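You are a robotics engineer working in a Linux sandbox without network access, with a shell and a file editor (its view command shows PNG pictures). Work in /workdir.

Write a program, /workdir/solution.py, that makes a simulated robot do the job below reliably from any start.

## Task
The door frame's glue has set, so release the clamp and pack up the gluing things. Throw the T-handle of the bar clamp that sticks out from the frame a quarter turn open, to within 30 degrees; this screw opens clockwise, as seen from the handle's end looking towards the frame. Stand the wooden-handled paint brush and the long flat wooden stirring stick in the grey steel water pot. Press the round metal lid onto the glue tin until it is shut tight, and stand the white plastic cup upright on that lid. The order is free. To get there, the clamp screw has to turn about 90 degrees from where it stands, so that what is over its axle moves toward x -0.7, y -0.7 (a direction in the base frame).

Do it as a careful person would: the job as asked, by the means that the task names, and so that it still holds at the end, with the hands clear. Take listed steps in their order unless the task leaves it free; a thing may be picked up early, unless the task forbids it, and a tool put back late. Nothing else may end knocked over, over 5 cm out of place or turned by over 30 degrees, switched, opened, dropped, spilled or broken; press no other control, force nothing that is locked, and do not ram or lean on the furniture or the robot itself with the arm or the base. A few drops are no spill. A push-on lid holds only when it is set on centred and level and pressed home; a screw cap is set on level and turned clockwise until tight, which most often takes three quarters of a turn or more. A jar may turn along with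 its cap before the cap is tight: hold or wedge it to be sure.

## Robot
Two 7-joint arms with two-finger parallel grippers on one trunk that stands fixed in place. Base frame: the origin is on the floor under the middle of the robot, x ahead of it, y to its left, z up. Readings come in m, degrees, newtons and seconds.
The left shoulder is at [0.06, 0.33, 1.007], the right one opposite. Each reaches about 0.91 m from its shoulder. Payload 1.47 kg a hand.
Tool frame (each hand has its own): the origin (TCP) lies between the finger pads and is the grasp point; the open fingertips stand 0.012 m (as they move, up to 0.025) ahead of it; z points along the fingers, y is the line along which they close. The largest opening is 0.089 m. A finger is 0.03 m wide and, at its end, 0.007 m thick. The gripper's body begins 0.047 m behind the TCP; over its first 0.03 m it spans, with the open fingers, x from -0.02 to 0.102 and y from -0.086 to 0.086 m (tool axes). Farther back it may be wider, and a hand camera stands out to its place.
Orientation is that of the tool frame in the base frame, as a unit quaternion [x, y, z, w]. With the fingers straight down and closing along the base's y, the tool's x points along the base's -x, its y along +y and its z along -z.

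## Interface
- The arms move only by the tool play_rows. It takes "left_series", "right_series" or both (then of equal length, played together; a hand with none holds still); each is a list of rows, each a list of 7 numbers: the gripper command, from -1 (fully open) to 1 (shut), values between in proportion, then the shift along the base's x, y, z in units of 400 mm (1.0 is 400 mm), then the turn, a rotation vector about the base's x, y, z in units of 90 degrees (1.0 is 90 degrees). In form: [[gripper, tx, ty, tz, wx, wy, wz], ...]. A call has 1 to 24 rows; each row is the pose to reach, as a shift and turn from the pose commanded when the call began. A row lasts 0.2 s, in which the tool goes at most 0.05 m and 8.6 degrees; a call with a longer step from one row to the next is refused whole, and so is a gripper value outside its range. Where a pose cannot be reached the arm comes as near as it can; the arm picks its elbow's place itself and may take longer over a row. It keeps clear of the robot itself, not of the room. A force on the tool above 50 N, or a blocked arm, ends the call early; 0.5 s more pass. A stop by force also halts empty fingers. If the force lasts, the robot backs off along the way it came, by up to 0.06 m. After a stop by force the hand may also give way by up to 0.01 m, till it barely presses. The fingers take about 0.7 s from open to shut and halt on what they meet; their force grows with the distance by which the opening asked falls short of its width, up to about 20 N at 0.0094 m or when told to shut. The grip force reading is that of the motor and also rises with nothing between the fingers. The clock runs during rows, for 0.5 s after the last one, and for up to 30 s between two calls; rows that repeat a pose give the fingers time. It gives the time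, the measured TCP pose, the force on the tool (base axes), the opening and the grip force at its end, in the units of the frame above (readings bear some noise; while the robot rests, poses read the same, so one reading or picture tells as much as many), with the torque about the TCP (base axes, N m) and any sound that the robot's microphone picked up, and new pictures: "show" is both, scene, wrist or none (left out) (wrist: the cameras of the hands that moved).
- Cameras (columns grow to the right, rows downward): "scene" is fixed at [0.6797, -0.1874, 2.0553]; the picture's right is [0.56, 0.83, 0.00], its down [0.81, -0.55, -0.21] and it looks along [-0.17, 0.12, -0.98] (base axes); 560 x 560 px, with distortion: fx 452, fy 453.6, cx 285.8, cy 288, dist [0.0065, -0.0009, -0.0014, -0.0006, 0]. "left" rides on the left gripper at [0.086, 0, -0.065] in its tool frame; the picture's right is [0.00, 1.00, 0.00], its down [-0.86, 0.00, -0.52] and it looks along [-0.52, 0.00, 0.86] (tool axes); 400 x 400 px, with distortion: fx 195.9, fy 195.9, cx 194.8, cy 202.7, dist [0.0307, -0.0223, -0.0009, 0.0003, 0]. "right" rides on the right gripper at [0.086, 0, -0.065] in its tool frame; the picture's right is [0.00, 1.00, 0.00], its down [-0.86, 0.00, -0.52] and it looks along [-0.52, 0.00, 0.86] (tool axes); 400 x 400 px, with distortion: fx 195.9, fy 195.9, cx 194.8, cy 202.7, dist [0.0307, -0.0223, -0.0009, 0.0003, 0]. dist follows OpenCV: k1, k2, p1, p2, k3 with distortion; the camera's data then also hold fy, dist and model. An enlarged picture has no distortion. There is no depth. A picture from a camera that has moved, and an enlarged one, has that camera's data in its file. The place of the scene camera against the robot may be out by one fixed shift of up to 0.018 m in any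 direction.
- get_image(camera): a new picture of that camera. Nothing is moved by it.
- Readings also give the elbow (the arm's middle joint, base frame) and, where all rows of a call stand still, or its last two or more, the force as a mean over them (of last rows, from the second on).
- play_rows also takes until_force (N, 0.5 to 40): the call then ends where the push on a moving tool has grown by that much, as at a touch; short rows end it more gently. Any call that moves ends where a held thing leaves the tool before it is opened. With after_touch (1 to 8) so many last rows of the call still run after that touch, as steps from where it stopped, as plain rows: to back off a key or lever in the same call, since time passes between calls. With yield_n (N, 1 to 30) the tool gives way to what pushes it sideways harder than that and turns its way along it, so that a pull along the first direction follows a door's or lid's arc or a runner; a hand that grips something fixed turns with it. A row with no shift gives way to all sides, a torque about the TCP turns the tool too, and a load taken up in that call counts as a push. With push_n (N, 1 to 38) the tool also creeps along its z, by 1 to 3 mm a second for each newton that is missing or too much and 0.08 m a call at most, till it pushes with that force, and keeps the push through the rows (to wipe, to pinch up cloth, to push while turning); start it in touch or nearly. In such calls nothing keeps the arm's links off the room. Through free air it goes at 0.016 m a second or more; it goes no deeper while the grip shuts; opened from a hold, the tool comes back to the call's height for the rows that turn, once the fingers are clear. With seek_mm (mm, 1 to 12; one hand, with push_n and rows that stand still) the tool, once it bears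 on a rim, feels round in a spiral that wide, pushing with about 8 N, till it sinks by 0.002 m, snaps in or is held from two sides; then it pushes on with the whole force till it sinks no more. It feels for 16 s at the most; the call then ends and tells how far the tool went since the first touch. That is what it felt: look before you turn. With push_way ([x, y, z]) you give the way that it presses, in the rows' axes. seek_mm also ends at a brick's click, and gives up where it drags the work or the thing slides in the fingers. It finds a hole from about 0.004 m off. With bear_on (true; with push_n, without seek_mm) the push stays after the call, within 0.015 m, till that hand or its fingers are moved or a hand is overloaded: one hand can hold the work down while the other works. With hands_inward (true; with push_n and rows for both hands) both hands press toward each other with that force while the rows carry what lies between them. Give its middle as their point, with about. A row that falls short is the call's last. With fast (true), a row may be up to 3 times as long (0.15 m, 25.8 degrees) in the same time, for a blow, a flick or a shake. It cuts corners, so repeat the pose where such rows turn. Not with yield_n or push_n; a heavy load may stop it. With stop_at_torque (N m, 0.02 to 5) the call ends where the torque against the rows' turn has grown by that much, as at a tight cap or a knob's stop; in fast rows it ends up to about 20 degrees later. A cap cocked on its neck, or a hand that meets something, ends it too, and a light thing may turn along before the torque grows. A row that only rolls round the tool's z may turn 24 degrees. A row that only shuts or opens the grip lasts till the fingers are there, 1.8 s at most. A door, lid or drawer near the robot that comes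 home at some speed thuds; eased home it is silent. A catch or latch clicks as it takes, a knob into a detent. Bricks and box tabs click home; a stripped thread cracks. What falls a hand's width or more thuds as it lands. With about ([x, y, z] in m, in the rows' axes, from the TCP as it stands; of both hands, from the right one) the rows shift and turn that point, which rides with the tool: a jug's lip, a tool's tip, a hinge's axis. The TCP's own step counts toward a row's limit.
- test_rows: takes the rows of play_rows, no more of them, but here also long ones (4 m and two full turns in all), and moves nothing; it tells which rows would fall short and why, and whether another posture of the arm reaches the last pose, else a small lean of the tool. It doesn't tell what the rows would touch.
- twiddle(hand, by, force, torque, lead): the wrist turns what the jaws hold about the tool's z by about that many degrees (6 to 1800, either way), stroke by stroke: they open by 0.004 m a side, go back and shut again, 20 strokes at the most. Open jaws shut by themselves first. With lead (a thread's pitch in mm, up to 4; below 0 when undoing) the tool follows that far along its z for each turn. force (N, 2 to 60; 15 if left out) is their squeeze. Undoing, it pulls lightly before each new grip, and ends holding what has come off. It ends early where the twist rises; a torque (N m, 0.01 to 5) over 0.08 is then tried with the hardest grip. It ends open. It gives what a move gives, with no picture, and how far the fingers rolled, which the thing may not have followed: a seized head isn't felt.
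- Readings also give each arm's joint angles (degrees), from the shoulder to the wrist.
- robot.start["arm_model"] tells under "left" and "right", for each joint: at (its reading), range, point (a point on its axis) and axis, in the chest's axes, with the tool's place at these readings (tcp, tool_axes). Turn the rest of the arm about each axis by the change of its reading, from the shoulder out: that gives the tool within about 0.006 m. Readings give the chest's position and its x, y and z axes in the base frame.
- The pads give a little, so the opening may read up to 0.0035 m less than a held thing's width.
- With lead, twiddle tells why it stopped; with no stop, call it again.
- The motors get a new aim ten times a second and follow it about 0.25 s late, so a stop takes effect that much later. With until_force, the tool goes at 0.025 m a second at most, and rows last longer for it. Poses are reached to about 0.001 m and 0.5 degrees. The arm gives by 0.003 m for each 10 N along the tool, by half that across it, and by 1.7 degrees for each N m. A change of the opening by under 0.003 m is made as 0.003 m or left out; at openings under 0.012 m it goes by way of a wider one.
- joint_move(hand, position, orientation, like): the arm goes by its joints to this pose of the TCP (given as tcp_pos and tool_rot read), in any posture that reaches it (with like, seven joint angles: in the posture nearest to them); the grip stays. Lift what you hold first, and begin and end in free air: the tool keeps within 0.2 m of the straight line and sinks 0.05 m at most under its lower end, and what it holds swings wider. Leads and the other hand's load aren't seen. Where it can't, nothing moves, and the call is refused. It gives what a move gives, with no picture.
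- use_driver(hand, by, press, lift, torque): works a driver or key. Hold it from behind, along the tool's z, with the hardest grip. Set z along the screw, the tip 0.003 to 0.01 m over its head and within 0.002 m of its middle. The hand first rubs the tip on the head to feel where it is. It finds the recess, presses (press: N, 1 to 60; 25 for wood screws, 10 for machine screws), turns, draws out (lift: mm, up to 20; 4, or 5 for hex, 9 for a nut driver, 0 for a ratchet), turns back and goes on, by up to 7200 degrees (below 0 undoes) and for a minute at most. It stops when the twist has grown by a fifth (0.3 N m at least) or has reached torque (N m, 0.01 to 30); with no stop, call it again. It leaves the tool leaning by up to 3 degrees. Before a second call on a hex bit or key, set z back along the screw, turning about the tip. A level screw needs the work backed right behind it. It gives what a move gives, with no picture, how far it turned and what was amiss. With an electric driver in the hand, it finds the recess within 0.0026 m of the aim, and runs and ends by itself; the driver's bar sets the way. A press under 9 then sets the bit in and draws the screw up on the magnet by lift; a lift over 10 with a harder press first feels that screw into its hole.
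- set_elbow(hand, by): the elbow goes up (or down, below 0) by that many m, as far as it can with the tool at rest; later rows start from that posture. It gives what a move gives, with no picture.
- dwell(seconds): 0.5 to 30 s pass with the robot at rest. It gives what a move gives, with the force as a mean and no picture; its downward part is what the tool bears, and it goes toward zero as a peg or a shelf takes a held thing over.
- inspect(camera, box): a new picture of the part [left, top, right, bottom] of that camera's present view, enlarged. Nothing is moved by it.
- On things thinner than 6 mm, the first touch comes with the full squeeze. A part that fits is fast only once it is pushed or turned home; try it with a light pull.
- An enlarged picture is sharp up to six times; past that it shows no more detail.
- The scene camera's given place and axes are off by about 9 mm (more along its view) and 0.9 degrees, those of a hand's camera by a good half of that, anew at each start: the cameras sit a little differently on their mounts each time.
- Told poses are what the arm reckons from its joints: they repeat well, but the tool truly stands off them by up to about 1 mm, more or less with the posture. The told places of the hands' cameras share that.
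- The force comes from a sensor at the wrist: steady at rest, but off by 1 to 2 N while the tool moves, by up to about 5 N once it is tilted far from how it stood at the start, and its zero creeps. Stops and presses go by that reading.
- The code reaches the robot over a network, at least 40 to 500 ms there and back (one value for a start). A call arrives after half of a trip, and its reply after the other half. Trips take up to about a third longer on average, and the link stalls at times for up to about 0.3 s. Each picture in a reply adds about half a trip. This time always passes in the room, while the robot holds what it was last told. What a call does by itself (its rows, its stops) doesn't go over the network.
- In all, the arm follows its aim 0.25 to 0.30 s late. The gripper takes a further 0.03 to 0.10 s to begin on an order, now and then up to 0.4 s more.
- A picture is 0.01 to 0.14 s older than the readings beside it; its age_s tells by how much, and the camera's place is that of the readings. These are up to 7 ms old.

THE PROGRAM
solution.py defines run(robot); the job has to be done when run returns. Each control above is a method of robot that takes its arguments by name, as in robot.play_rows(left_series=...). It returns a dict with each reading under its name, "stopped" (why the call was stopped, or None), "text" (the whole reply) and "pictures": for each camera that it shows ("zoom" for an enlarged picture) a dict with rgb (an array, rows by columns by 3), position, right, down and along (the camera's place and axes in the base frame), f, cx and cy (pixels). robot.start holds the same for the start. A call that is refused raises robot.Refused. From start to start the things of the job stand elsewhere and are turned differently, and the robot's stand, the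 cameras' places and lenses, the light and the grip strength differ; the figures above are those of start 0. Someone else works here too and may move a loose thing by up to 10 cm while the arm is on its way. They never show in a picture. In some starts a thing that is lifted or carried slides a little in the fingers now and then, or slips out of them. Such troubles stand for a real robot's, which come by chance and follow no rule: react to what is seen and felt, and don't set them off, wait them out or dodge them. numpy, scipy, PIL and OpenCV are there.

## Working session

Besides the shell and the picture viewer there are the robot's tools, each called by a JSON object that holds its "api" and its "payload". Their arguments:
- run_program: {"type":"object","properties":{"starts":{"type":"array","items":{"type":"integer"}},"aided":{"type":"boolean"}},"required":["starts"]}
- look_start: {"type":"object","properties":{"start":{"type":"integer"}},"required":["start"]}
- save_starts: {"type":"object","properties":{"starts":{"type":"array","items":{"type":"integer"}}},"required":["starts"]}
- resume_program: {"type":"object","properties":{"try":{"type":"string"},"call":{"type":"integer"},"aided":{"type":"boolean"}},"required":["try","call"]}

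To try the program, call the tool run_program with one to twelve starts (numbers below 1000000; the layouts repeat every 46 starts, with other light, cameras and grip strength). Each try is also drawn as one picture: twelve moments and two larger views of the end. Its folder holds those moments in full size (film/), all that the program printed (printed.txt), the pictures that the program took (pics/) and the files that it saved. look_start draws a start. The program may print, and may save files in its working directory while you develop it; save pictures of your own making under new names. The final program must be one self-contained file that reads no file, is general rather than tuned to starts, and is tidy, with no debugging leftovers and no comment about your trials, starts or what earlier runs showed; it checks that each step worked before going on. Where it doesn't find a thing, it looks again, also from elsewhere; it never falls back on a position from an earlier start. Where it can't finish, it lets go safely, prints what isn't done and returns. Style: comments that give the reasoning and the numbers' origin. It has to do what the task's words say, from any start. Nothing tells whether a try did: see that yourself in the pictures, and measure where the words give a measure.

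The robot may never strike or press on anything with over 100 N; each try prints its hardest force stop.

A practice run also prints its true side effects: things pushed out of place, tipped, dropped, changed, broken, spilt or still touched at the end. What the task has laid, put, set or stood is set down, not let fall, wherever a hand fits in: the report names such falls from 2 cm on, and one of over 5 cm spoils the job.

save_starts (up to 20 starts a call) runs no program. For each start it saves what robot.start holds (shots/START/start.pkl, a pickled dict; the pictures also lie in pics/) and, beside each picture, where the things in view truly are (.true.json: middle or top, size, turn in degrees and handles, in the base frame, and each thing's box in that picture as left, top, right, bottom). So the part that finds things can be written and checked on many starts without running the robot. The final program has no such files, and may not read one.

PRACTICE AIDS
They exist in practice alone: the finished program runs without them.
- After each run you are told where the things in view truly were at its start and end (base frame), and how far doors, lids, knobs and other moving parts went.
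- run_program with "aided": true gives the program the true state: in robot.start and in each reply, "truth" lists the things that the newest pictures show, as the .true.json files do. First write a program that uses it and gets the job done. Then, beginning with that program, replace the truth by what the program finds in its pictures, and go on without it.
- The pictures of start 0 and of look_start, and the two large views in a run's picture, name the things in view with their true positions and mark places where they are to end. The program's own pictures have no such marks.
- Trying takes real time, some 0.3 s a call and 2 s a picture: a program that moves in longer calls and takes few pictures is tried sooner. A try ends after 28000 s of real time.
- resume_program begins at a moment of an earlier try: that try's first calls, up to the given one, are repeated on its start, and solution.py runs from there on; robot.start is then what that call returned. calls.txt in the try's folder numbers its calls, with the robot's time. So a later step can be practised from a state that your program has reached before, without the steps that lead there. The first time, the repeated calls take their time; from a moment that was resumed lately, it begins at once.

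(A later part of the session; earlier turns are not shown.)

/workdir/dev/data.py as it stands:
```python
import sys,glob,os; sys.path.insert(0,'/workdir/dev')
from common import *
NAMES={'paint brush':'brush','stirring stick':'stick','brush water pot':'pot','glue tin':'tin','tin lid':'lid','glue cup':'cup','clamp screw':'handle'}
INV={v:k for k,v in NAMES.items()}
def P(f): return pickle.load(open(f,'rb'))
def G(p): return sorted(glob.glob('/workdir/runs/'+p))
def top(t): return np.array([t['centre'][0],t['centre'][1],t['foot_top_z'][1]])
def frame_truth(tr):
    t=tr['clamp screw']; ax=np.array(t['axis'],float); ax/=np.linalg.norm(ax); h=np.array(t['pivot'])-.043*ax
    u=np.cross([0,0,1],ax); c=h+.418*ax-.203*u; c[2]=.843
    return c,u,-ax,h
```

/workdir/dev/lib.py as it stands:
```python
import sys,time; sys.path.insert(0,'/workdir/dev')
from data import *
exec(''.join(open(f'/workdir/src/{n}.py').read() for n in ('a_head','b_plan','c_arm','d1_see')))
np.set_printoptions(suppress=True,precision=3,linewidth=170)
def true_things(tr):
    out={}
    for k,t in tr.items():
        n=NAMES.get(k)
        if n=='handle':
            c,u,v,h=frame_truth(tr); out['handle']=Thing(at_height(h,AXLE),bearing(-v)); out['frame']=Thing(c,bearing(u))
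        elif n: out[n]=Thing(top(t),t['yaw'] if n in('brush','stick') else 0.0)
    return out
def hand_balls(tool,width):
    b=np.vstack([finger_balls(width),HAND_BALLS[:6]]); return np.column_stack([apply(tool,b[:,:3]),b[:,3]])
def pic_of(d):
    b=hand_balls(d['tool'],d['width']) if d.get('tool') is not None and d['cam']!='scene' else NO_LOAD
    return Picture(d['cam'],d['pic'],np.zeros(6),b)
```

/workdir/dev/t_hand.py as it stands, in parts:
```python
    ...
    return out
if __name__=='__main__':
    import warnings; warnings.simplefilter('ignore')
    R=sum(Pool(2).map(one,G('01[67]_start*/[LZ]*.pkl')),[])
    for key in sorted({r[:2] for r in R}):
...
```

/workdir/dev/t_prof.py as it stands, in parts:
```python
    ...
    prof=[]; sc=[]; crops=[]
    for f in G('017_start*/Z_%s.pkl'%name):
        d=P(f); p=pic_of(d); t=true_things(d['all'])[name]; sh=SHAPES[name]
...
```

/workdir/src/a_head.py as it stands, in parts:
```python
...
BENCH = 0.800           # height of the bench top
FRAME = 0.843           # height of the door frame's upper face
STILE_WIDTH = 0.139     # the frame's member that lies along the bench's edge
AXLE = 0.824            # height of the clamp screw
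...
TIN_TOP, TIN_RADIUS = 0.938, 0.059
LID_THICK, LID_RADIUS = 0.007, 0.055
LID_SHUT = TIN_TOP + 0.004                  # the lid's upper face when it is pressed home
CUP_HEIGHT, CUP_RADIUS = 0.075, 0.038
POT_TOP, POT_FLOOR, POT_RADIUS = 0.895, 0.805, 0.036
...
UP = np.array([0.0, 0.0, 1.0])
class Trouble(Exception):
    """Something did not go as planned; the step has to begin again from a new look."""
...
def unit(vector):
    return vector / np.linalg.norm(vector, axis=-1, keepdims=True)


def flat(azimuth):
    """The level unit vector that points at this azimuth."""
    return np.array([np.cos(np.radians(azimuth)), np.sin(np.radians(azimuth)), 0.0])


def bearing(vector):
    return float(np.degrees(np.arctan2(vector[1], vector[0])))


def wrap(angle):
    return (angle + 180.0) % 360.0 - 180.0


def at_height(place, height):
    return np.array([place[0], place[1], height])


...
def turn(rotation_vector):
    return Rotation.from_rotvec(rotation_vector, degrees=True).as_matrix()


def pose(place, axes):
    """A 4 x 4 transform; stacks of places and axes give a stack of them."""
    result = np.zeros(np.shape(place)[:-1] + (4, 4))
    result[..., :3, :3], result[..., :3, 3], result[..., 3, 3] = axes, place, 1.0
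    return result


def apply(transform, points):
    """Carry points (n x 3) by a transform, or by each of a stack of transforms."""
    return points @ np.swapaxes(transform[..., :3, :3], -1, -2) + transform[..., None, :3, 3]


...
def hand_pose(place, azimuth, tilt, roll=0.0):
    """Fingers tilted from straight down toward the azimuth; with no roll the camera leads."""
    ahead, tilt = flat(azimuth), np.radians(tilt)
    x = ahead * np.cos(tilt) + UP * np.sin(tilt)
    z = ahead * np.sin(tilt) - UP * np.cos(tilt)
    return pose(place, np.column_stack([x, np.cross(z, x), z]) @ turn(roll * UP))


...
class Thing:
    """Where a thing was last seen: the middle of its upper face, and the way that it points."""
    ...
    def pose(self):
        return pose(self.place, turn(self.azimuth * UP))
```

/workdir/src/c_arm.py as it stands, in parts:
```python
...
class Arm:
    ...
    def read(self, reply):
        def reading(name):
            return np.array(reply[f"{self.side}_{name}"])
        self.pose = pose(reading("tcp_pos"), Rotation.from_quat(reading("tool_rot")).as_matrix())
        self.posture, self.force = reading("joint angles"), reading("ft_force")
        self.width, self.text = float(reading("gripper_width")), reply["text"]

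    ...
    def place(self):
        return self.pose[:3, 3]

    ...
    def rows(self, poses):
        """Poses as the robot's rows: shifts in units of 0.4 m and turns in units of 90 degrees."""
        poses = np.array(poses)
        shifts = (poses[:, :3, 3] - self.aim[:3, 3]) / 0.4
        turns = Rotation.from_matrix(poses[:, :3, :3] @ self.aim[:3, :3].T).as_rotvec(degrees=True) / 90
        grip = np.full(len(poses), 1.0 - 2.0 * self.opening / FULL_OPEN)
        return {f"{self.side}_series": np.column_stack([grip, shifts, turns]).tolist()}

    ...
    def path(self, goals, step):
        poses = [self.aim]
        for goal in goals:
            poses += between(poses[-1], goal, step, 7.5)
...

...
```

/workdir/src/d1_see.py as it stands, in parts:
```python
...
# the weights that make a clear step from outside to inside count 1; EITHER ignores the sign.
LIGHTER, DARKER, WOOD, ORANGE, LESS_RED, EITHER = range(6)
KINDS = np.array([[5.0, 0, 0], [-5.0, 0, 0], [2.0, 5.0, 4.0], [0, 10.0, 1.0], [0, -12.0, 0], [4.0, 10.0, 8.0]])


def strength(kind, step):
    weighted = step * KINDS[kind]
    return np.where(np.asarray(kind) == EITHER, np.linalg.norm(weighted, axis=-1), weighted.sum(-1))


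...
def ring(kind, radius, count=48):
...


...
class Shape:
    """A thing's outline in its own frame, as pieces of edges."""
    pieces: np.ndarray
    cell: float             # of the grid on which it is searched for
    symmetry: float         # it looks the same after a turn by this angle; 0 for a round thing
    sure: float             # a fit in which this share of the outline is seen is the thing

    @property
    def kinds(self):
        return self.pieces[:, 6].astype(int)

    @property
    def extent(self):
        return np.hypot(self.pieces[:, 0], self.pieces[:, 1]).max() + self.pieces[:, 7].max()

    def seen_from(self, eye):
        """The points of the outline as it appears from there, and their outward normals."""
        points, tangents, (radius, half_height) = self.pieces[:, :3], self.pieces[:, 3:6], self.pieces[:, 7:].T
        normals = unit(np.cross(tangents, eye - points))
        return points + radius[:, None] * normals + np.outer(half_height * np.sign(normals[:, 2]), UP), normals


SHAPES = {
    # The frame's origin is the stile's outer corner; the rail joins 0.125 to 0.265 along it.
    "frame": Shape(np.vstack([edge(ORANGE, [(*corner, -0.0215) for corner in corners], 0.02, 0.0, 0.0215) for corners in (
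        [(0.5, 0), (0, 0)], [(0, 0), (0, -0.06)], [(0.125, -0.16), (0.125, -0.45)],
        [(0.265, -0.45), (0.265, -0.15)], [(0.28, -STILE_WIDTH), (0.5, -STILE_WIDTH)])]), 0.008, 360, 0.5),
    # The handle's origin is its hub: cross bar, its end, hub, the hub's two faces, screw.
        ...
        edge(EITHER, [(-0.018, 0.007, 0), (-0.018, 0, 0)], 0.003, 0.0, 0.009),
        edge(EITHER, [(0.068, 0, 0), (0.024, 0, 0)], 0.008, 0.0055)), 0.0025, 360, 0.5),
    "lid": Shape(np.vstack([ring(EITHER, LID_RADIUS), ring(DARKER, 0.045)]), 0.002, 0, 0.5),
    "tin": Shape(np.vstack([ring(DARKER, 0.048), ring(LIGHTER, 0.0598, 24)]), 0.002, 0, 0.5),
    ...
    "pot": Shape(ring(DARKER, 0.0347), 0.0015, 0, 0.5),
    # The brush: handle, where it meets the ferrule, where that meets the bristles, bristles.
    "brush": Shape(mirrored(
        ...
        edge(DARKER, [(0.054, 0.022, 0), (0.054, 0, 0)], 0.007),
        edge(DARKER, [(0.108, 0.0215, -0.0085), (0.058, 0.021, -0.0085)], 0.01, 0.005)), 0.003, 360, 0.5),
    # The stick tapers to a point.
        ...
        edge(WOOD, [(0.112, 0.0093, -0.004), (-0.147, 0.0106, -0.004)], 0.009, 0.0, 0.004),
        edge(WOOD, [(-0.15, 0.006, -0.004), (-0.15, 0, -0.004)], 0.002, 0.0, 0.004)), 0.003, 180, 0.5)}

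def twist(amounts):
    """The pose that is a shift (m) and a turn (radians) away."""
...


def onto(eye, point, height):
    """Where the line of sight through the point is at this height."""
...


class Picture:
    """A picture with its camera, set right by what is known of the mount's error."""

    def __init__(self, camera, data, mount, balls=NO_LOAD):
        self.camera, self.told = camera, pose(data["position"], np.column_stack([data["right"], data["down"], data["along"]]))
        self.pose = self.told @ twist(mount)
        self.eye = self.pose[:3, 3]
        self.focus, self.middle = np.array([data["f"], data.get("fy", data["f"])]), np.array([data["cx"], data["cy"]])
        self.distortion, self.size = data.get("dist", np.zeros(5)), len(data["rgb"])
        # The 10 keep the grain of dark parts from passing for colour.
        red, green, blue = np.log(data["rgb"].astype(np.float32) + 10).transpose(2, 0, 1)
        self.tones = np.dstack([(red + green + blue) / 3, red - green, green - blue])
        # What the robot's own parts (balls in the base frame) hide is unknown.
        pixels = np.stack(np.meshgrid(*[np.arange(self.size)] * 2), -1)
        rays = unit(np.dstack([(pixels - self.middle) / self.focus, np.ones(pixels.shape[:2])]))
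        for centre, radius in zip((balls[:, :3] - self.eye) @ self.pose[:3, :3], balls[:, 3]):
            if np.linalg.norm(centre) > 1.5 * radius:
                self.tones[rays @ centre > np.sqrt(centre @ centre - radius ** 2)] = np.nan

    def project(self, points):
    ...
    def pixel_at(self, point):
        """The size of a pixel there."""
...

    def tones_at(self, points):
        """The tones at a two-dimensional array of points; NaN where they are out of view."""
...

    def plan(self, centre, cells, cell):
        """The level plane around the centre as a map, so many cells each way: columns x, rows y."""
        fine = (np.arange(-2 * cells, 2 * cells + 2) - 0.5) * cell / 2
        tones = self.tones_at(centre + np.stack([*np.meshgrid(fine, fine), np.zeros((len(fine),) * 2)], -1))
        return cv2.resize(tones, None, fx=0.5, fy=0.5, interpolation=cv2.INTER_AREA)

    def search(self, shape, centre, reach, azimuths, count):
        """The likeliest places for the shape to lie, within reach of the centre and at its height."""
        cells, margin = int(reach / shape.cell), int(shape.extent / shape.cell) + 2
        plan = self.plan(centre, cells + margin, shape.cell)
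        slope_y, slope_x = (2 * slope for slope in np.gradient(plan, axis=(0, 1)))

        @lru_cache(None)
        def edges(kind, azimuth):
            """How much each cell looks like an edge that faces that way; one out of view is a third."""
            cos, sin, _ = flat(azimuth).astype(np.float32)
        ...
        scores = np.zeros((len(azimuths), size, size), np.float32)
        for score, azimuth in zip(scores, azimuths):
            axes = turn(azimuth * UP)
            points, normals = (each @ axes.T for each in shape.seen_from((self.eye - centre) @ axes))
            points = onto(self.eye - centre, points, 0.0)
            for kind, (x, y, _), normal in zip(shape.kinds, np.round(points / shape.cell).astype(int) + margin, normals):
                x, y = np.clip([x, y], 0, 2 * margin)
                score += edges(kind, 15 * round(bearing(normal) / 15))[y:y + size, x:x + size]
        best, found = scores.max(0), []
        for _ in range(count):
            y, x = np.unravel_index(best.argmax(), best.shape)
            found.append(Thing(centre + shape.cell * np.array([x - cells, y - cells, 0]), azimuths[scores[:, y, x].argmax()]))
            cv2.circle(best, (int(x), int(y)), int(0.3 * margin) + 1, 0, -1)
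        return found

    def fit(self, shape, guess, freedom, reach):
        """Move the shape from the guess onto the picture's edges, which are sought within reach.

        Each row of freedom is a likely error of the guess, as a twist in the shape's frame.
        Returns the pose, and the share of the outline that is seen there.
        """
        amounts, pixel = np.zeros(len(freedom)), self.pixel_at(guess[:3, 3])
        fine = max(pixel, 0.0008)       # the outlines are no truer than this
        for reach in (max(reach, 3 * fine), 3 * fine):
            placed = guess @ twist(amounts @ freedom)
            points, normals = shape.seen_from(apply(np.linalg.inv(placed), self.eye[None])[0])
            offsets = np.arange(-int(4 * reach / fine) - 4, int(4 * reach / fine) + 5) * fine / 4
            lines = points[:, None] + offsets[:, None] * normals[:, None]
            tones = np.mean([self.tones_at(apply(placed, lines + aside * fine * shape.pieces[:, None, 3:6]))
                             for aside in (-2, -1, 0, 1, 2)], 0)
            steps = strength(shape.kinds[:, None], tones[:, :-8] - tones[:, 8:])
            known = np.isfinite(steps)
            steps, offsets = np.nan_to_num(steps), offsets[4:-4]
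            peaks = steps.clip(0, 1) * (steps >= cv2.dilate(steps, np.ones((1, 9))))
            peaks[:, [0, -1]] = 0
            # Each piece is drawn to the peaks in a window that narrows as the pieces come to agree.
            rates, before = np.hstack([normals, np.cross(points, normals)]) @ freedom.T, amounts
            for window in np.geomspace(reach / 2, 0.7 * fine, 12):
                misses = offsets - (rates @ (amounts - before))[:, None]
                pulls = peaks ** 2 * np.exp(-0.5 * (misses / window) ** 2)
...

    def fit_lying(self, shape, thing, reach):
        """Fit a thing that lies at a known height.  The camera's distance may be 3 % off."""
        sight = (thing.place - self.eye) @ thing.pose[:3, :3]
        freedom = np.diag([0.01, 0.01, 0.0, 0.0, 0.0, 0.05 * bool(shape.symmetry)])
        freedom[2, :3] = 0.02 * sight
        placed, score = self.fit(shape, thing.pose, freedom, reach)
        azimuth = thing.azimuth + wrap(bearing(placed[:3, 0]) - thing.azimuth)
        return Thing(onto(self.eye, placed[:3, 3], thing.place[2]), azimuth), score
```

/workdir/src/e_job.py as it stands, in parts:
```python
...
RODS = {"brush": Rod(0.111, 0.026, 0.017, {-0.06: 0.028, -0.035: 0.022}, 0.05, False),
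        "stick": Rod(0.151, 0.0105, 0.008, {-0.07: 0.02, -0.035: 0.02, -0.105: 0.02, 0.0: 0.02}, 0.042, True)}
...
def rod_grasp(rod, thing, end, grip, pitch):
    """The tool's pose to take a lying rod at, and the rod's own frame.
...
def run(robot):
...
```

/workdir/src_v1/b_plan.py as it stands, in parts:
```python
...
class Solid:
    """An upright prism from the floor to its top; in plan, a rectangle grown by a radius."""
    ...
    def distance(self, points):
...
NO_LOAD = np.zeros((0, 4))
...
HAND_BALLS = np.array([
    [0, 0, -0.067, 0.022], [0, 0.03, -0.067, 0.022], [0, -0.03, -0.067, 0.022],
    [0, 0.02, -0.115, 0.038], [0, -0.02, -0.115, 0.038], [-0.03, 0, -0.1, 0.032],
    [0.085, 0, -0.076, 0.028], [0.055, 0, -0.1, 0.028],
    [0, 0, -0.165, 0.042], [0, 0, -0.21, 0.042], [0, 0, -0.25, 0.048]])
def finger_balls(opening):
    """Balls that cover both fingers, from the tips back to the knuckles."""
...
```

```bash
cd /workdir && python3 - <<'EOF'
s=open('src/d1_see.py').read()
s=s.replace('''    sure: float             # a fit in which this share of the outline is seen is the thing
''','''    sure: float             # a fit in which this share of the outline is seen is the thing
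    shade: tuple = ()       # two radii, and the limits of how much lighter it is at the first
''')
a=s.index('    "lid": Shape('); b=s.index('    # The brush: handle')
s=s[:a]+'''    # Round things differ in the size of their rims, and in how light they are inside.
    "lid": Shape(np.vstack([ring(EITHER, LID_RADIUS), ring(DARKER, 0.045)]), 0.002, 0, 0.55, (0.03, 0.05, -0.4, 0.5)),
    "tin": Shape(np.vstack([ring(DARKER, 0.048), ring(LIGHTER, 0.0595, 24)]), 0.002, 0, 0.55, (0.035, 0.05, -9, -0.3)),
    "cup": Shape(np.vstack([ring(DARKER, 0.0373), ring(LIGHTER, 0.039)]), 0.002, 0, 0.42, (0.034, 0.065, 0.0, 9)),
    "pot": Shape(ring(DARKER, 0.0347), 0.0015, 0, 0.62, (0.028, 0.055, -9, 0.1)),
'''+s[b:]
s=s.replace("0.01, 0.005)), 0.003, 360, 0.5),","0.01, 0.005)), 0.003, 360, 0.55),").replace("0.002, 0.0, 0.004)), 0.003, 180, 0.5)}","0.002, 0.0, 0.004)), 0.003, 180, 0.7)}")
s=s.replace("0.008, 0.0055)), 0.0025, 360, 0.5),","0.008, 0.0055)), 0.0025, 360, 0.6),")
s=s.replace('''    def search(self, shape, centre, reach, azimuths, count):
        """The likeliest places for the shape to lie, within reach of the centre and at its height."""''','''    def search(self, shape, centre, reach, azimuths, count, allowed=None):
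        """The likeliest places for the shape to lie, within reach of the centre and at its height.

        allowed(places) tells where it can be at all.  Of equal places the more central one wins.
        """''')
s=s.replace('''        best, found = scores.max(0), []
        for _ in range(count):
            y, x = np.unravel_index(best.argmax(), best.shape)
            found.append(Thing(centre + shape.cell * np.array([x - cells, y - cells, 0]), azimuths[scores[:, y, x].argmax()]))
''','''        places, found = level_grid(centre, np.arange(-cells, cells + 1) * shape.cell), []
        best = scores.max(0) * (1 - 0.1 * np.linalg.norm(places - centre, axis=-1))
        if allowed:
            best *= allowed(places)
        while len(found) < count and best.max() > 0:
            y, x = np.unravel_index(best.argmax(), best.shape)
            found.append(Thing(places[y, x], azimuths[scores[:, y, x].argmax()]))
''')
s=s.replace('''        fine = (np.arange(-2 * cells, 2 * cells + 2) - 0.5) * cell / 2
        tones = self.tones_at(centre + np.stack([*np.meshgrid(fine, fine), np.zeros((len(fine),) * 2)], -1))
''','''        tones = self.tones_at(level_grid(centre, (np.arange(-2 * cells, 2 * cells + 2) - 0.5) * cell / 2))
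''')
s=s.replace('''class Picture:''','''def level_grid(centre, offsets):
    """Points on a level square around the centre: x grows with the columns, y with the rows."""
    return centre + np.stack(np.meshgrid(offsets, offsets, 0.0), -1)[:, :, 0]


class Picture:''')
s=s.replace('''"""The level plane around the centre as a map, so many cells each way: columns x, rows y."""''','''"""The level plane around the centre as a map, so many cells each way."""''')
s=s.replace('''        self.pose = self.told @ twist(mount)
''','''        self.pose, self.balls = self.told @ twist(mount), balls
''')
a=s.index('    def fit_lying')
s=s[:a]+'''    def fit_lying(self, shape, thing):
        """Fit a thing that lies at a known height; the camera may be a little nearer or farther."""
        sight = (thing.place - self.eye) @ thing.pose[:3, :3]
        freedom = np.diag([0.01, 0.01, 0.0, 0.0, 0.0, 0.05 * bool(shape.symmetry)])
        freedom[2, :3] = 0.003 * unit(sight) + 0.015 * sight
        placed, score = self.fit(shape, thing.pose, freedom, 2.5 * shape.cell)
        if shape.shade:
            circle = np.array([flat(azimuth) for azimuth in range(0, 360, 10)])
            inner, outer = self.tones_at(apply(placed, np.multiply.outer(shape.shade[:2], circle)))[..., 0]
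            lighter = (inner - outer)[np.isfinite(inner - outer)]
            score *= len(lighter) > 0 and shape.shade[2] < np.median(lighter) < shape.shade[3]
        azimuth = thing.azimuth + wrap(bearing(placed[:3, 0]) - thing.azimuth)
        return Thing(onto(self.eye, placed[:3, 3], thing.place[2]), azimuth), score
'''
open('src/d1_see.py','w').write(s)
EOF
cat > src/d2_eyes.py <<'EOF'


# ---------------------------------------------------------------------- looking for the things

THICKNESS = {"tin": TIN_TOP - BENCH, "lid": LID_THICK, "cup": CUP_HEIGHT, "pot": POT_TOP - BENCH,
             "brush": 0.017, "stick": 0.008}
# How far a camera may sit off its told mount: shifts (m) and turns (radians) in its own axes.
MOUNT_SPREADS = {"scene": np.array([0.015, 0.015, 0.02, 0.012, 0.012, 0.012]),
                 "left": np.array([0.004, 0.004, 0.005, 0.007, 0.007, 0.007]),
                 "right": np.array([0.004, 0.004, 0.005, 0.007, 0.007, 0.007])}


def bench_solids(frame):
    """The bench and the door frame on it, from the stile's outer corner and the way that it runs."""
    def block(along, outward, top):
        centre = frame.place + np.mean(along) * frame.along + np.mean(outward) * frame.across
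        return Solid(centre, top, 0.0, frame.azimuth, (np.ptp(along) / 2, np.ptp(outward) / 2))
    return {"bench": block((-1.0, 2.0), (-1.5, BENCH_MARGIN), BENCH),
            "stile": block((0.0, 2.0), (-STILE_WIDTH, 0.0), FRAME),
            "rail": block((0.12, 0.27), (-1.0, -STILE_WIDTH), FRAME),
            "clamp": block((0.18, 0.23), (0.0, 0.35), 0.86),
            "wall": block((-2.0, 2.0), (1.5, 2.0), 2.5), "shelf": block((-2.0, -1.2), (-2.0, 2.0), 2.5)}


class Eyes:
    """Where the things were last seen, and what has been learnt about the cameras.

    Looks are taken with an arm's hand camera, or with the scene camera where no arm is given.
    """

    def __init__(self, robot):
        self.robot, self.things = robot, {}
        self.mounts = {camera: np.zeros(6) for camera in MOUNT_SPREADS}
        self.sightings = []

    def picture(self, arm=None):
        camera, balls = "scene", NO_LOAD
        if arm:
            camera, balls = arm.side, np.vstack([finger_balls(arm.width), HAND_BALLS[:6]])
            balls = np.column_stack([apply(arm.pose, balls[:, :3]), balls[:, 3]])
        return Picture(camera, self.robot.get_image(camera=camera)["pictures"][camera], self.mounts[camera], balls)

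    def enlarge(self, picture, place, extent):
        """A new picture of the part around the place, if that is much smaller than the whole."""
        corners = picture.project(place + 1.2 * extent * np.array([flat(azimuth) for azimuth in range(0, 360, 45)]))
        half = max(np.ptp(corners, axis=0).max() / 2, picture.size / 12)      # sharp up to six times
        if half > picture.size / 2.6:
            return picture
        middle = corners.mean(0).clip(half, picture.size - half)
        reply = self.robot.inspect(camera=picture.camera, box=[int(each) for each in (*middle - half, *middle + half)])
        return Picture(picture.camera, reply["pictures"]["zoom"], self.mounts[picture.camera], picture.balls)

    def confirm(self, name, picture, guesses):
        """Fit the guesses and note the best that is surely the thing; a coarse picture is enlarged."""
        shape = SHAPES[name]
        if shape.symmetry == 180:
            guesses = guesses + [replace(guess, azimuth=guess.azimuth + 180) for guess in guesses]
        fits = sorted((picture.fit_lying(shape, guess) for guess in guesses), key=lambda fit: -fit[1])
        for thing, score in fits[:3]:
            if score > 0.6 * shape.sure and (score < shape.sure or picture.pixel_at(thing.place) > 0.0013):
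                thing, score = self.enlarge(picture, thing.place, shape.extent).fit_lying(shape, thing)
            if score >= shape.sure:
                self.things[name] = thing
                sight = (thing.place - picture.eye) @ picture.pose[:3, :3]
                self.sightings.append((name, picture.camera, picture.told, sight, thing.place[2]))
                return True
        return False

    def region(self, name):
        """The middle and the reach of where a thing can be; all are near the frame's corner."""
        if name == "frame":
            return np.array([0.45, 0.0, FRAME]), 0.65
        frame = self.things["frame"]
        if name == "handle":
            return at_height(frame.place + 0.2 * frame.along + 0.42 * frame.across, AXLE), 0.1
        return at_height(frame.place - 0.17 * frame.along - 0.3 * frame.across, BENCH), 0.45

    def support(self, places, name):
        """The height of what a thing with its middle at these places would rest on."""
        solids = [solid for part, solid in bench_solids(self.things["frame"]).items() if part in ("bench", "stile", "rail")]
        if name in ("lid", "cup") and "tin" in self.things:
            solids.append(Solid(self.things["tin"].place, TIN_TOP if name == "lid" else LID_SHUT, TIN_RADIUS))
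        return np.max([solid.top * (solid.distance(places * [1, 1, 0]) == 0) for solid in solids], 0)

    def find(self, name, picture):
        """Search all of the picture where the thing can be, on whatever it may rest."""
        shape, (centre, reach) = SHAPES[name], self.region(name)
        if name == "frame":
            return self.confirm(name, picture, picture.search(shape, centre, reach, np.arange(0, 360, 2), 2))
        if name == "handle":
            azimuths = self.things["frame"].azimuth - 90 + np.array([-2, 0, 2])
            return self.confirm(name, picture, picture.search(shape, centre, reach, azimuths, 3))
        guesses = []
        supports = self.support(level_grid(centre, np.arange(-reach, reach, 0.02)), name)
        for height in np.unique(supports[supports > 0]):
            guesses += picture.search(shape, at_height(centre, height + THICKNESS[name]), reach,
                                      np.arange(0, shape.symmetry or 1, 3), 4 if height == BENCH else 2,
                                      lambda places: self.support(places, name) == height)
        return self.confirm(name, picture, guesses)

    def follow(self, name, picture, reach=0.13):
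        """Search near where the thing was, at the same height; someone may have moved it by 0.1."""
        last, shape = self.things[name], SHAPES[name]
        azimuths = last.azimuth + (np.arange(-45, 46, 3) if shape.symmetry else np.zeros(1))
        return self.confirm(name, picture, [last] + picture.search(shape, last.place, reach, azimuths, 3))

    def look(self, arm, name):
        """The thing as the hand's camera sees it now, or else the scene camera."""
        if not (self.follow(name, self.picture(arm)) or self.follow(name, self.picture())):
            raise Trouble(f"the {name} is not where it was")
        return self.things[name]

    def calibrate(self):
        """Work out how the cameras really sit, from things that were seen from several sides.

        The mounts are set so that all lines of sight to one thing meet at its known height.
        """
        sightings = [each for each in self.sightings if not SHAPES[each[0]].symmetry]
        names, spreads = sorted({each[0] for each in sightings}), np.concatenate(list(MOUNT_SPREADS.values()))

        def mounts(values):
            return dict(zip(MOUNT_SPREADS, (values[:len(spreads)] * spreads).reshape(-1, 6)))

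        def misses(values):
            result, twists = [values[:len(spreads)]], mounts(values)
            places = dict(zip(names, values[len(spreads):].reshape(-1, 2)))
            for name, camera, told, sight, height in sightings:
                eye, point = apply(told @ twist(twists[camera]), np.array([np.zeros(3), sight]))
                result.append((onto(eye, point, height) - self.things[name].place)[:2] / 0.0005 - places[name])
            return np.concatenate(result)
        values = np.zeros(len(spreads) + 2 * len(names))
        for loss in ("soft_l1", "cauchy"):      # the last ignores a thing that was moved meanwhile
            values = least_squares(misses, values, loss=loss, f_scale=2.0).x
        self.mounts = mounts(values)
EOF
sed -i 's/^AXLE = 0.824 .*/BENCH_MARGIN = 0.012    # by this much the bench reaches past the stile\n&/' src/a_head.py
sed -i "s/'c_arm','d1_see')/'c_arm','d1_see','d2_eyes')/" dev/lib.py
cat > dev/t_cal.py <<'EOF'
from lib import *
from multiprocessing import Pool
class NoZoom(Eyes):
    def enlarge(s,p,*a): return p
    def pic(s,d):
        b=hand_balls(d['tool'],d['width']) if d.get('tool') is not None and d['cam']!='scene' else NO_LOAD
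        return Picture(d['cam'],d['pic'],s.mounts[d['cam']],b)
def calibrated(run):
    E=NoZoom(None); d=P(G(run+'/L001*')[0]); p=E.pic(d); miss=[]
    for n in ('frame','handle','tin','lid','cup','pot','brush','stick'):
        if not E.find(n,p): miss.append(n)
    E.sightings=[]
    for n in ('tin','lid','cup','pot'):
        if not E.follow(n,E.pic(P(G(run+'/Z_%s.pkl'%n)[0])),.02): miss.append('Z'+n)
    for f in G(run+'/L*cal.pkl'):
        p=E.pic(P(f))
        for n in ('tin','lid','cup','pot'): E.follow(n,p,.06)
    E.calibrate()
    return E,miss,d
def one(run):
    E,miss,d=calibrated(run); out=[]; T=true_things(d['all']); ns=len(E.sightings)
    p=E.pic(d); E.find('frame',p); e=E.things['frame'].place-T['frame'].place
    line='%s miss %s n %d right %s scene %s frame %.1f %.1f az %.2f'%(run[9:],miss,ns,(E.mounts['right']*1000).round(1),(E.mounts['scene']*1000).round(0),1000*e@T['frame'].along,1000*e@T['frame'].across,wrap(E.things['frame'].azimuth-T['frame'].azimuth))
    for f in G(run+'/[LZ]*.pkl'):
        d=P(f); n=d['tag']
        if n not in SHAPES or d['cam']=='scene' and 'Z_' not in f: continue
        T=true_things(d['all']); E.things[n]=replace(T[n],place=T[n].place+[.01,.01,0]); p=E.pic(d)
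        ok=E.follow(n,p); th=E.things[n]; e=(th.place-T[n].place)*1000
        out.append((n,d['cam'],f.split('_start')[1][:7],ok,p.fit_lying(SHAPES[n],th)[1],e@T[n].along,e@T[n].across,wrap(th.azimuth-T[n].azimuth)))
    return line,out
if __name__=='__main__':
    R=Pool(2).map(one,[f.split('/')[-1] for f in G('017_start*')])
    for l,_ in R: print(l)
    R=sum((o for _,o in R),[])
    for key in sorted({r[:2] for r in R}):
        r=[x for x in R if x[:2]==key]; A=np.array([x[3:] for x in r if x[3]],float)
        print(*key,len(r),'score',np.percentile(A[:,1],[0,10,50]).round(2),'mean',A[:,2:].mean(0).round(1),'sd',A[:,2:].std(0).round(1),'max',np.abs(A[:,2:]).max(0).round(1),[x[2] for x in r if not x[3]])
EOF
cd dev && time OMP_NUM_THREADS=1 python3 t_cal.py
```

```text
13 miss [] n 15 right [ -2.   -0.9 -11.2   3.1   5.7  -3. ] scene [ -0.  11.  12. -12.   6.   9.] frame 4.0 6.6 az 0.24
15 miss [] n 16 right [ 5.2 -0.1  2.6  5.1  4.1  1.9] scene [-2.  0. -1.  5.  8. -9.] frame -2.4 1.1 az -0.03
16 miss [] n 14 right [ 3.4  0.3 -6.8 -2.5 -0.6  2.3] scene [ 6.  8.  9.  1.  4. -6.] frame 0.2 5.2 az -0.29
2 miss [] n 14 right [-1.2 -6.7 -2.1  8.8  4.7 -3. ] scene [  6.  14.  25. -18.   8.   9.] frame 12.6 5.4 az -0.54
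22 miss [] n 14 right [-1.4  2.6 -5.3  1.1 -1.  -0.4] scene [ -4.   6. -10.  -5. -15.   4.] frame -6.0 1.6 az 0.31
34 miss [] n 14 right [ 4.8 -0.7 -4.3 -7.8 -5.5 -1.2] scene [ 3.  4. 11.  4.  1.  4.] frame -0.1 5.0 az -0.15
5 miss [] n 14 right [ 2.1 -0.3  8.7  7.3  0.8 -2.1] scene [ 4.  4. 10.  4. -1.  7.] frame -2.7 2.6 az 0.25
7 miss ['Zlid'] n 10 right [ 1.7 -1.6  5.6 -8.  -3.4  3.2] scene [  3.  11. -13.   0.  17. -14.] frame 0.1 4.4 az -0.68
brush right 32 score [0.8  0.84 0.9 ] mean [-1.5 -0.1  0.1] sd [0.7 0.7 0.5] max [3.1 1.4 0.9] []
brush scene 8 score [0.77 0.81 0.84] mean [-3.6 -0.3  0. ] sd [1.7 1.8 0.5] max [6.1 3.9 0.8] []
cup right 24 score [0.47 0.58 0.68] mean [ 0.4 -0.4  0. ] sd [0.9 1.  0. ] max [2.3 2.7 0. ] []
cup scene 8 score [0.79 0.79 0.81] mean [0.3 0.7 0. ] sd [0.5 2.1 0. ] max [1.6 3.2 0. ] []
handle right 16 score [0.64 0.73 0.82] mean [ 7.  -0.3  0.3] sd [1.7 1.8 0.4] max [11.6  4.4  1. ] []
handle scene 8 score [0.82 0.83 0.84] mean [ 5.4 -0.8  0.1] sd [2.4 3.9 0.3] max [8.2 6.8 0.6] []
lid right 80 score [0.68 0.72 0.82] mean [0.1 0.1 0. ] sd [1.1 1.3 0. ] max [2.4 3.8 0. ] []
lid scene 8 score [0.85 0.86 0.89] mean [0.  0.2 0. ] sd [0.8 1.  0. ] max [1.  1.9 0. ] []
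pot scene 8 score [0.87 0.88 0.99] mean [-0.2 -0.9  0. ] sd [1.4 2.4 0. ] max [1.9 6.  0. ] []
stick right 44 score [0.7  0.87 0.97] mean [ 1.  -0.   0.1] sd [3.3 1.1 0.5] max [12.2  2.5  1.2] ['7/L040_', '7/L041_', '7/L043_', '7/L044_']
stick scene 8 score [0.94 0.95 0.95] mean [-0.2 -0.5  0. ] sd [2.3 1.9 0.4] max [4.8 3.3 0.6] []
tin scene 8 score [0.86 0.89 0.91] mean [ 0.2 -0.7  0. ] sd [0.9 1.4 0. ] max [1.6 3.1 0. ] []
real	1m33.845s
user	2m59.539s
sys	0m4.167s
```

```bash
cd /workdir && cat > dev/t_fr.py <<'EOF'
from t_cal import *
def one(run):
    E,miss,d=calibrated(run); T=true_things(d['all']); F=T['frame']; res=[]
    for f in G(run+'/L*cal.pkl')+G(run+'/L*lid.pkl')[:4]:
        p=E.pic(P(f)); fr=np.zeros((3,6)); fr[0,0]=fr[1,1]=.005; fr[2,5]=.01
        M,s=p.fit(SHAPES['frame'],F.pose,fr,.01); e=(M[:3,3]+.05*M[:3,0]-F.place-.05*F.along)*1000
        res.append('%.1f,%.1f(%.2f)'%(e@F.along,e@F.across,s))
    return run[9:]+' '+' '.join(res)
if __name__=='__main__':
    for l in Pool(2).map(one,[f.split('/')[-1] for f in G('017_start*')]): print(l)
EOF
cd dev && time OMP_NUM_THREADS=1 python3 t_fr.py; python3 - <<'EOF'
from t_cal import *
import cProfile,pstats
cProfile.run("calibrated('017_start5')",'/tmp/p')
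pstats.Stats('/tmp/p').sort_stats('cumtime').print_stats(14)
EOF
```

```text
13 4.3,1.3(0.43) 5.6,0.7(0.65) 3.8,2.2(0.50) 7.0,-0.3(0.30) 7.2,-0.4(0.20) 5.5,-0.6(0.12) 3.6,3.5(0.26)
15 6.8,-1.8(0.56) 7.7,-1.2(0.69) 7.3,-1.8(0.56) 4.3,-2.4(0.28) 6.6,-3.2(0.16) -4.5,-1.5(0.14) 7.0,1.2(0.55)
16 7.1,-1.1(0.45) 7.4,-1.0(0.66) 6.4,-1.8(0.52) 6.7,-1.7(0.42) 8.2,-2.2(0.30) 6.8,0.5(0.26) 7.1,0.7(0.31)
2 8.3,-1.0(0.48) 9.0,0.0(0.68) 9.0,-0.3(0.71) 8.2,-2.6(0.29) 8.8,-2.1(0.17) 5.2,-2.8(0.14) 7.5,2.3(0.53)
22 5.4,2.1(0.46) 7.8,1.1(0.77) 6.5,-1.7(0.55) 5.8,-1.3(0.47) 7.6,-1.4(0.34) 4.8,0.1(0.31) 4.8,0.3(0.32)
34 3.0,-0.2(0.40) 4.3,-0.0(0.66) 5.6,-0.3(0.55) 6.7,-0.5(0.28) 6.3,-1.7(0.15) -3.7,0.2(0.11) 3.9,3.9(0.49)
5 3.4,-0.9(0.50) 4.0,0.9(0.68) 4.5,-0.5(0.72) 4.8,0.2(0.33) 5.5,-1.0(0.31) 5.0,2.1(0.31) 5.7,2.1(0.34)
7 3.1,0.9(0.43) 6.2,-1.3(0.76) 7.1,-2.2(0.56) 3.6,-0.1(0.31) 3.2,1.9(0.24) 3.2,-1.6(0.16) 3.8,-1.8(0.20)
Mon Dec 28 08:05:10 2026    /tmp/p

         1257902 function calls (1255190 primitive calls) in 17.625 seconds

   Ordered by: cumulative time
   List reduced from 444 to 14 due to restriction <14>

   ncalls  tottime  percall  cumtime  percall filename:lineno(function)
        1    0.000    0.000   17.626   17.626 {built-in method builtins.exec}
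        1    0.000    0.000   17.626   17.626 <string>:1(<module>)
        1    0.011    0.011   17.625   17.625 /workdir/dev/t_cal.py:8(calibrated)
       32    0.898    0.028   16.553    0.517 <string>:615(search)
        8    0.002    0.000   16.096    2.012 <string>:782(find)
     1301    0.808    0.001   13.380    0.010 <string>:624(edges)
     2868    1.847    0.001   11.976    0.004 <string>:471(strength)
    19075    9.438    0.000    9.438    0.000 {method 'reduce' of 'numpy.ufunc' objects}
    12710    0.010    0.000    4.694    0.000 {method 'sum' of 'numpy.ndarray' objects}
     1468    0.016    0.000    1.392    0.001 <string>:605(tones_at)
       32    0.002    0.000    1.347    0.042 <string>:610(plan)
     1468    1.140    0.001    1.243    0.001 <string>:592(project)


real	1m5.907s
user	2m5.384s
sys	0m4.184s
```

```bash
cd /workdir && python3 - <<'EOF'
s=open('src/d1_see.py').read()
s=s.replace('''KINDS = np.array([[5.0, 0, 0], [-5.0, 0, 0], [2.0, 5.0, 4.0], [0, 10.0, 1.0], [0, -12.0, 0], [4.0, 10.0, 8.0]])


def strength(kind, step):
    weighted = step * KINDS[kind]
    return np.where(np.asarray(kind) == EITHER, np.linalg.norm(weighted, axis=-1), weighted.sum(-1))
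''','''KINDS = np.array([[5, 0, 0], [-5, 0, 0], [2, 5, 4], [0, 10, 1], [4, 10, 8]], np.float32)


def strength(kind, step):
    return np.sqrt(step ** 2 @ KINDS[kind] ** 2) if kind == EITHER else step @ KINDS[kind]
''').replace("LIGHTER, DARKER, WOOD, ORANGE, LESS_RED, EITHER = range(6)","LIGHTER, DARKER, WOOD, ORANGE, EITHER = range(5)")
s=s.replace('''            steps = strength(shape.kinds[:, None], tones[:, :-8] - tones[:, 8:])
''','''            steps = np.array([strength(kind, line[:-8] - line[8:]) for kind, line in zip(shape.kinds, tones)])
''')
s=s.replace('''        amounts, pixel = np.zeros(len(freedom)), self.pixel_at(guess[:3, 3])
        fine = max(pixel, 0.0008)       # the outlines are no truer than this
''','''        amounts, pixel = np.zeros(len(freedom)), max(self.pixel_at(guess[:3, 3]), 0.0005)
        fine = max(pixel, 0.0008)       # the outlines are no truer than this
''')
s=s.replace("offsets = np.arange(-int(4 * reach / fine) - 4, int(4 * reach / fine) + 5) * fine / 4","offsets = np.arange(-int(4 * reach / pixel) - 4, int(4 * reach / pixel) + 5) * pixel / 4")
s=s.replace("0.008, 360, 0.5),","0.008, 360, 0.4),")
s=s.replace("        [(0.5, 0), (0, 0)], [(0, 0), (0, -0.06)], [(0.125, -0.16), (0.125, -0.45)],\n        [(0.265, -0.45), (0.265, -0.15)], [(0.28,","        [(0.5, 0), (0, 0)], [(0, 0), (0, -0.06)], [(0.12, -0.16), (0.12, -0.45)],\n        [(0.26, -0.45), (0.26, -0.15)], [(0.28,").replace("the rail joins 0.125 to 0.265","the rail joins 0.12 to 0.26")
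open('src/d1_see.py','w').write(s)
s=open('src/d2_eyes.py').read()
s=s.replace('''        guesses = []
        supports = self.support(level_grid(centre, np.arange(-reach, reach, 0.02)), name)
        for height in np.unique(supports[supports > 0]):
            guesses += picture.search(shape, at_height(centre, height + THICKNESS[name]), reach,
                                      np.arange(0, shape.symmetry or 1, 3), 4 if height == BENCH else 2,
                                      lambda places: self.support(places, name) == height)
''','''        grid, guesses = level_grid(centre, np.arange(-reach, reach, 0.02)), []
        supports = self.support(grid, name)
        for height in np.unique(supports[supports > 0]):
            low, high = grid[supports == height].min(0), grid[supports == height].max(0)
            guesses += picture.search(shape, at_height((low + high) / 2, height + THICKNESS[name]),
                                      (high - low).max() / 2 + 0.02, np.arange(0, shape.symmetry or 1, 3),
                                      4 if height == BENCH else 2, lambda places: self.support(places, name) == height)
''')
s+='''
    def bar_angle(self, arm):
        """How far the T-handle has turned from level, as both the hand's and the scene camera see it."""
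        handle, shape, angles = self.things["handle"], SHAPES["handle"], np.arange(-40, 140, 6)
        freedom = np.diag([0.003, 0.003, 0.001, 0.03, 0.0, 0.0])
        fits = [[picture.fit(shape, handle.pose @ pose(np.zeros(3), turn([angle, 0, 0])), freedom, 0.01) for angle in angles]
                for picture in (self.picture(arm), self.enlarge(self.picture(), handle.place, 0.11))]
        scores = np.sum([[score for _, score in each] for each in fits], 0)
        if scores.max() < 1.6 * shape.sure:
            raise Trouble("the clamp's handle cannot be made out")
        placed = fits[0][scores.argmax()][0]
        self.things["handle"] = replace(handle, place=at_height(placed[:3, 3], AXLE))
        return float(angles[scores.argmax()])

    def in_hand(self, arm, name, held):
        """A held rod's pose in the hand, where it may have slid or pivoted about the finger pads.

        The camera sees its face, so its distance and its pitch show in how wide it looks.
        """
        picture, face = self.picture(arm), pose(THICKNESS[name] / 2 * UP, np.eye(3))
        shape = replace(SHAPES[name], pieces=SHAPES[name].pieces.copy())
        shape.pieces[:, 6] = EITHER     # the room behind it is now lighter, now darker
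        pads = (np.linalg.inv(held @ face) @ [0, 0, 0.012, 1])[:3] * [1, 0, 0]
        turns = np.array([[0, 0.05, 0], [0, 0, 0.02]])
        freedom = np.vstack([np.diag([0.004, 0.001, 0.002, 0.0, 0.0, 0.0])[:3], np.hstack([np.cross(pads, turns), turns])])
        fits = [picture.fit(shape, arm.pose @ held @ face @ twist(pitch * freedom[3]), freedom, 0.004)
                for pitch in (0, -1.5, 1.5, -3, 3)]
        placed, score = max(fits, key=lambda fit: fit[1])
        self.dbg = [round(f[1], 2) for f in fits]
        return np.linalg.inv(arm.pose) @ placed @ np.linalg.inv(face) if score > 0.5 else held

    def leaning(self, name, picture, length):
        """Whether a rod of that length stands in the pot; notes the way that it leans if so.

        Each way to lean on the rim is tried: the rod's upper part has to show there as a strip
        of wood with something else on both of its sides.
        """
        pot = self.things["pot"]
        picture = self.enlarge(picture, pot.place + 0.08 * UP, 0.14)
        styles = np.array(list(product(range(0, 360, 5), range(3, 31, 3))))
        axes = np.array([hand_pose(pot.place, azimuth, 180 - lean)[:3, 2] for azimuth, lean in styles])[:, None]
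        rims = pot.place + 0.026 * np.array([flat(azimuth) for azimuth in styles[:, 0]])[:, None]
        points = rims + axes * (length - THICKNESS["pot"] - np.linspace(0.02, 0.08, 9))[:, None]
        aside = 0.025 * unit(np.cross(axes, picture.eye - points))
        strip = np.minimum(*(strength(WOOD, picture.tones_at(points) - picture.tones_at(points + side)) for side in (aside, -aside)))
        scores = np.nan_to_num(strip).clip(0, 1).mean(1)
        self.dbg = scores.max(), styles[scores.argmax()]
        if scores.max() > 0.5:
            self.things[name] = Thing(rims[scores.argmax(), 0], float(styles[scores.argmax(), 0]))
        return scores.max() > 0.5

    def clutter(self, picture, known):
        """Solids for whatever else lies on the bench and is not hidden by the known solids.

        Wooden tools are lighter than the bench and at least as warm; a tape measure is blue.
        """
        cell, cells = 0.004, 140
        centre = self.region("pot")[0] + 0.03 * UP
        places, tones = level_grid(centre, np.arange(-cells, cells + 1) * cell), picture.plan(centre, cells, cell)
        free = (self.support(places, "pot") == BENCH) & np.isfinite(tones[..., 0])
        for height, solid in product(np.arange(BENCH, 1.11, 0.03), known):
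            if height < solid.top + 0.02:
                free &= solid.distance(onto(picture.eye, places, height) * [1, 1, 0]) > 0.015
        step = tones - np.median(tones[free], 0)
        warmth, solids = step[..., 1] + step[..., 2], []
        for odd, thinnest, radius in (((step[..., 0] > 0.35) & (warmth > 0.0), 5, 0.005), (warmth < -0.6, 2, 0.03)):
            odd = cv2.morphologyEx((odd & free).astype(np.uint8), cv2.MORPH_OPEN, np.ones((thinnest, thinnest)))
            for outline in cv2.findContours(odd, cv2.RETR_EXTERNAL, cv2.CHAIN_APPROX_SIMPLE)[0]:
                (x, y), sides, azimuth = cv2.minAreaRect(outline)
                solids.append(Solid(places[round(y), round(x)], BENCH + 0.065, radius, azimuth, cell * np.array(sides) / 2))
        return solids
'''
open('src/d2_eyes.py','w').write(s)
s=open('dev/data.py').read()
s=s.replace("h=np.array(t['pivot'])-.043*ax","h=np.array(t['pivot'])-.0365*ax").replace("c=h+.418*ax-.203*u","c=h+.4115*ax-.197*u")
open('dev/data.py','w').write(s)
EOF
cat > dev/t_more.py <<'EOF'
from t_cal import *
exec(open('/workdir/src/e_job.py').read().split('class Job')[0])
class A: pass
def one(run):
    fn='/tmp/cal_%s.pkl'%run
    if os.path.exists(fn): E=NoZoom(None); E.mounts,E.things=P(fn)
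    else:
        E,miss,d=calibrated(run); pickle.dump((E.mounts,{k:(v.place,v.azimuth) for k,v in E.things.items()}),open(fn,'wb'))
    out=[]; sv=P(G(run+'/L001*')[0]); E.things=true_things(sv['all'])
    for f in G(run+'/L*right_held*.pkl'):
        d=P(f); n=d['tag'][5:]; t=[t for t in d['truth'] if NAMES.get(t['name'])==n]
        if not t: continue
        t=t[0]; a=A(); a.pose=d['tool']; E.picture=lambda arm=None:E.pic(d); ct=apply(np.linalg.inv(a.pose),np.array([t['centre']]))[0]
        hs=[]
        for g in RODS[n].grips:
            for p in (0,15,30,45):
                gr,fr=rod_grasp(RODS[n],Thing(np.array([.5,0,.81])),1,g,p); h=np.linalg.inv(gr)@fr; hs.append((np.linalg.norm(h[:3,3]-ct),g,p,h))
        e0,g,p,h=min(hs,key=lambda x:x[0]); best=None
        for flip in ((0,180) if n=='stick' else (0,)):
            h2=E.in_hand(a,n,h@pose(np.zeros(3),turn(flip*UP)))
            if best is None or max(E.dbg)>max(best[1]): best=h2,E.dbg
        h2,dbg=best; W=a.pose@h2; e=h[:3,:3].T@(h2[:3,3]-ct)*1000; e0=h[:3,:3].T@(h[:3,3]-ct)*1000
        out.append('%s %s g%.3f p%d prior %s fit %s tilt %.1f(%.1f) true %.1f s %.2f'%(f.split('_start')[1][:7],n,g,p,e0.round(0),e.round(1),np.degrees(np.arccos(W[2,2])),np.degrees(np.arccos((a.pose@h)[2,2])),t['tilt'],max(dbg)))
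    return out
if __name__=='__main__':
    for o in Pool(2).map(one,[f.split('/')[-1] for f in G('017_start*')]): print('\n'.join(o))
EOF
cd dev && time OMP_NUM_THREADS=1 python3 t_more.py
```

```text
13/L029 brush g-0.035 p0 prior [-0.  1.  0.] fit [-2.3  0.3 -0.9] tilt 0.1(0.3) true 1.0 s 0.79
13/L031 brush g-0.035 p0 prior [-4. -0.  3.] fit [-1.6 -0.8 -1.2] tilt 93.2(90.3) true 93.0 s 0.77
13/L035 stick g-0.070 p30 prior [-0. -1.  2.] fit [ 6.6  0.2 -1.8] tilt 0.3(0.1) true 0.0 s 1.00
13/L037 stick g-0.070 p30 prior [-0.  0.  1.] fit [ 6.7  0.4 -2.4] tilt 89.2(89.5) true 90.0 s 0.95
15/L022 brush g-0.060 p45 prior [-0.  0.  2.] fit [ 0.6  0.  -4.8] tilt 7.7(0.1) true 0.0 s 0.80
15/L024 brush g-0.060 p45 prior [0. 0. 7.] fit [ 4.9 -0.6  1. ] tilt 94.3(90.0) true 95.0 s 0.65
15/L028 stick g-0.070 p45 prior [0. 0. 2.] fit [ 0.8  0.9 -0.7] tilt 0.5(0.3) true 1.0 s 0.99
15/L030 stick g-0.070 p45 prior [ 2. -1.  5.] fit [ 1.3 -0.4 -0.5] tilt 91.7(90.4) true 92.0 s 0.77
16/L040 stick g-0.105 p30 prior [ 1.  0. -0.] fit [ 2.2 -0.1 -2.2] tilt 1.6(0.1) true 0.0 s 0.79
16/L042 stick g-0.105 p30 prior [2. 0. 2.] fit [ 2.7 -1.4  1.5] tilt 89.9(89.9) true 90.0 s 0.80
2/L022_ brush g-0.060 p30 prior [-1.  0.  1.] fit [-0.8 -0.8 -2.7] tilt 2.6(0.4) true 1.0 s 0.92
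2/L024_ brush g-0.060 p30 prior [ 1. -0.  1.] fit [ 1.1 -0.3 -0.5] tilt 88.0(89.8) true 90.0 s 0.83
2/L031_ stick g-0.035 p30 prior [-1. -1.  1.] fit [ 0.6 -0.2  1.7] tilt 6.7(0.0) true 180.0 s 0.87
2/L036_ stick g-0.035 p30 prior [ 1. -1. -0.] fit [ 2.2 -0.1  0.9] tilt 6.6(0.1) true 179.0 s 0.87
22/L028 brush g-0.035 p0 prior [-0. -0. -0.] fit [-2.9 -1.3 -1.8] tilt 0.6(0.3) true 0.0 s 0.82
22/L030 brush g-0.035 p0 prior [1. 1. 0.] fit [ 0.4  1.2 -0.7] tilt 89.4(90.2) true 90.0 s 0.80
22/L034 stick g-0.070 p15 prior [ 0.  0. -1.] fit [-6.9  0.8 -2.3] tilt 2.7(0.2) true 0.0 s 0.79
22/L036 stick g-0.070 p15 prior [1. 1. 0.] fit [-6.9  2.1 -1. ] tilt 92.4(90.1) true 90.0 s 0.67
22/L041 stick g-0.070 p15 prior [1. 0. 0.] fit [-5.3  1.2 -2.6] tilt 3.0(0.2) true 0.0 s 0.78
22/L043 stick g-0.070 p15 prior [1. 0. 1.] fit [-5.   1.4 -1. ] tilt 92.8(90.0) true 90.0 s 0.70
34/L025 brush g-0.060 p30 prior [-1. -0.  1.] fit [-1.9  0.6 -0.6] tilt 1.3(0.1) true 0.0 s 0.83
34/L027 brush g-0.060 p30 prior [ 0. -1.  2.] fit [-0.5  0.6  0.1] tilt 90.7(90.0) true 90.0 s 0.78
34/L031 stick g-0.070 p30 prior [ 0. -1.  0.] fit [ 1.1 -0.8 -2.3] tilt 2.3(0.1) true 0.0 s 0.95
34/L033 stick g-0.070 p30 prior [-0. -0.  1.] fit [ 0.9  1.5 -1.2] tilt 91.0(90.0) true 90.0 s 0.86
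5/L031_ brush g-0.060 p30 prior [0. 1. 1.] fit [-3.5  0.4  1.4] tilt 0.4(0.1) true 0.0 s 0.82
5/L033_ brush g-0.060 p30 prior [ 1. -1.  4.] fit [3.2 0.1 3. ] tilt 93.1(89.9) true 92.0 s 0.68
5/L040_ stick g-0.070 p15 prior [-0. -1. -1.] fit [-2.  -0.1  0.6] tilt 0.8(0.2) true 1.0 s 0.78
5/L045_ stick g-0.070 p15 prior [0. 1. 1.] fit [-0.5  0.5 -0.2] tilt 0.7(0.1) true 0.0 s 0.71
5/L047_ stick g-0.070 p15 prior [ 0. -0.  2.] fit [ 0.   1.  -0.6] tilt 91.4(90.0) true 90.0 s 0.57

real	0m17.328s
user	0m30.810s
sys	0m2.223s
```

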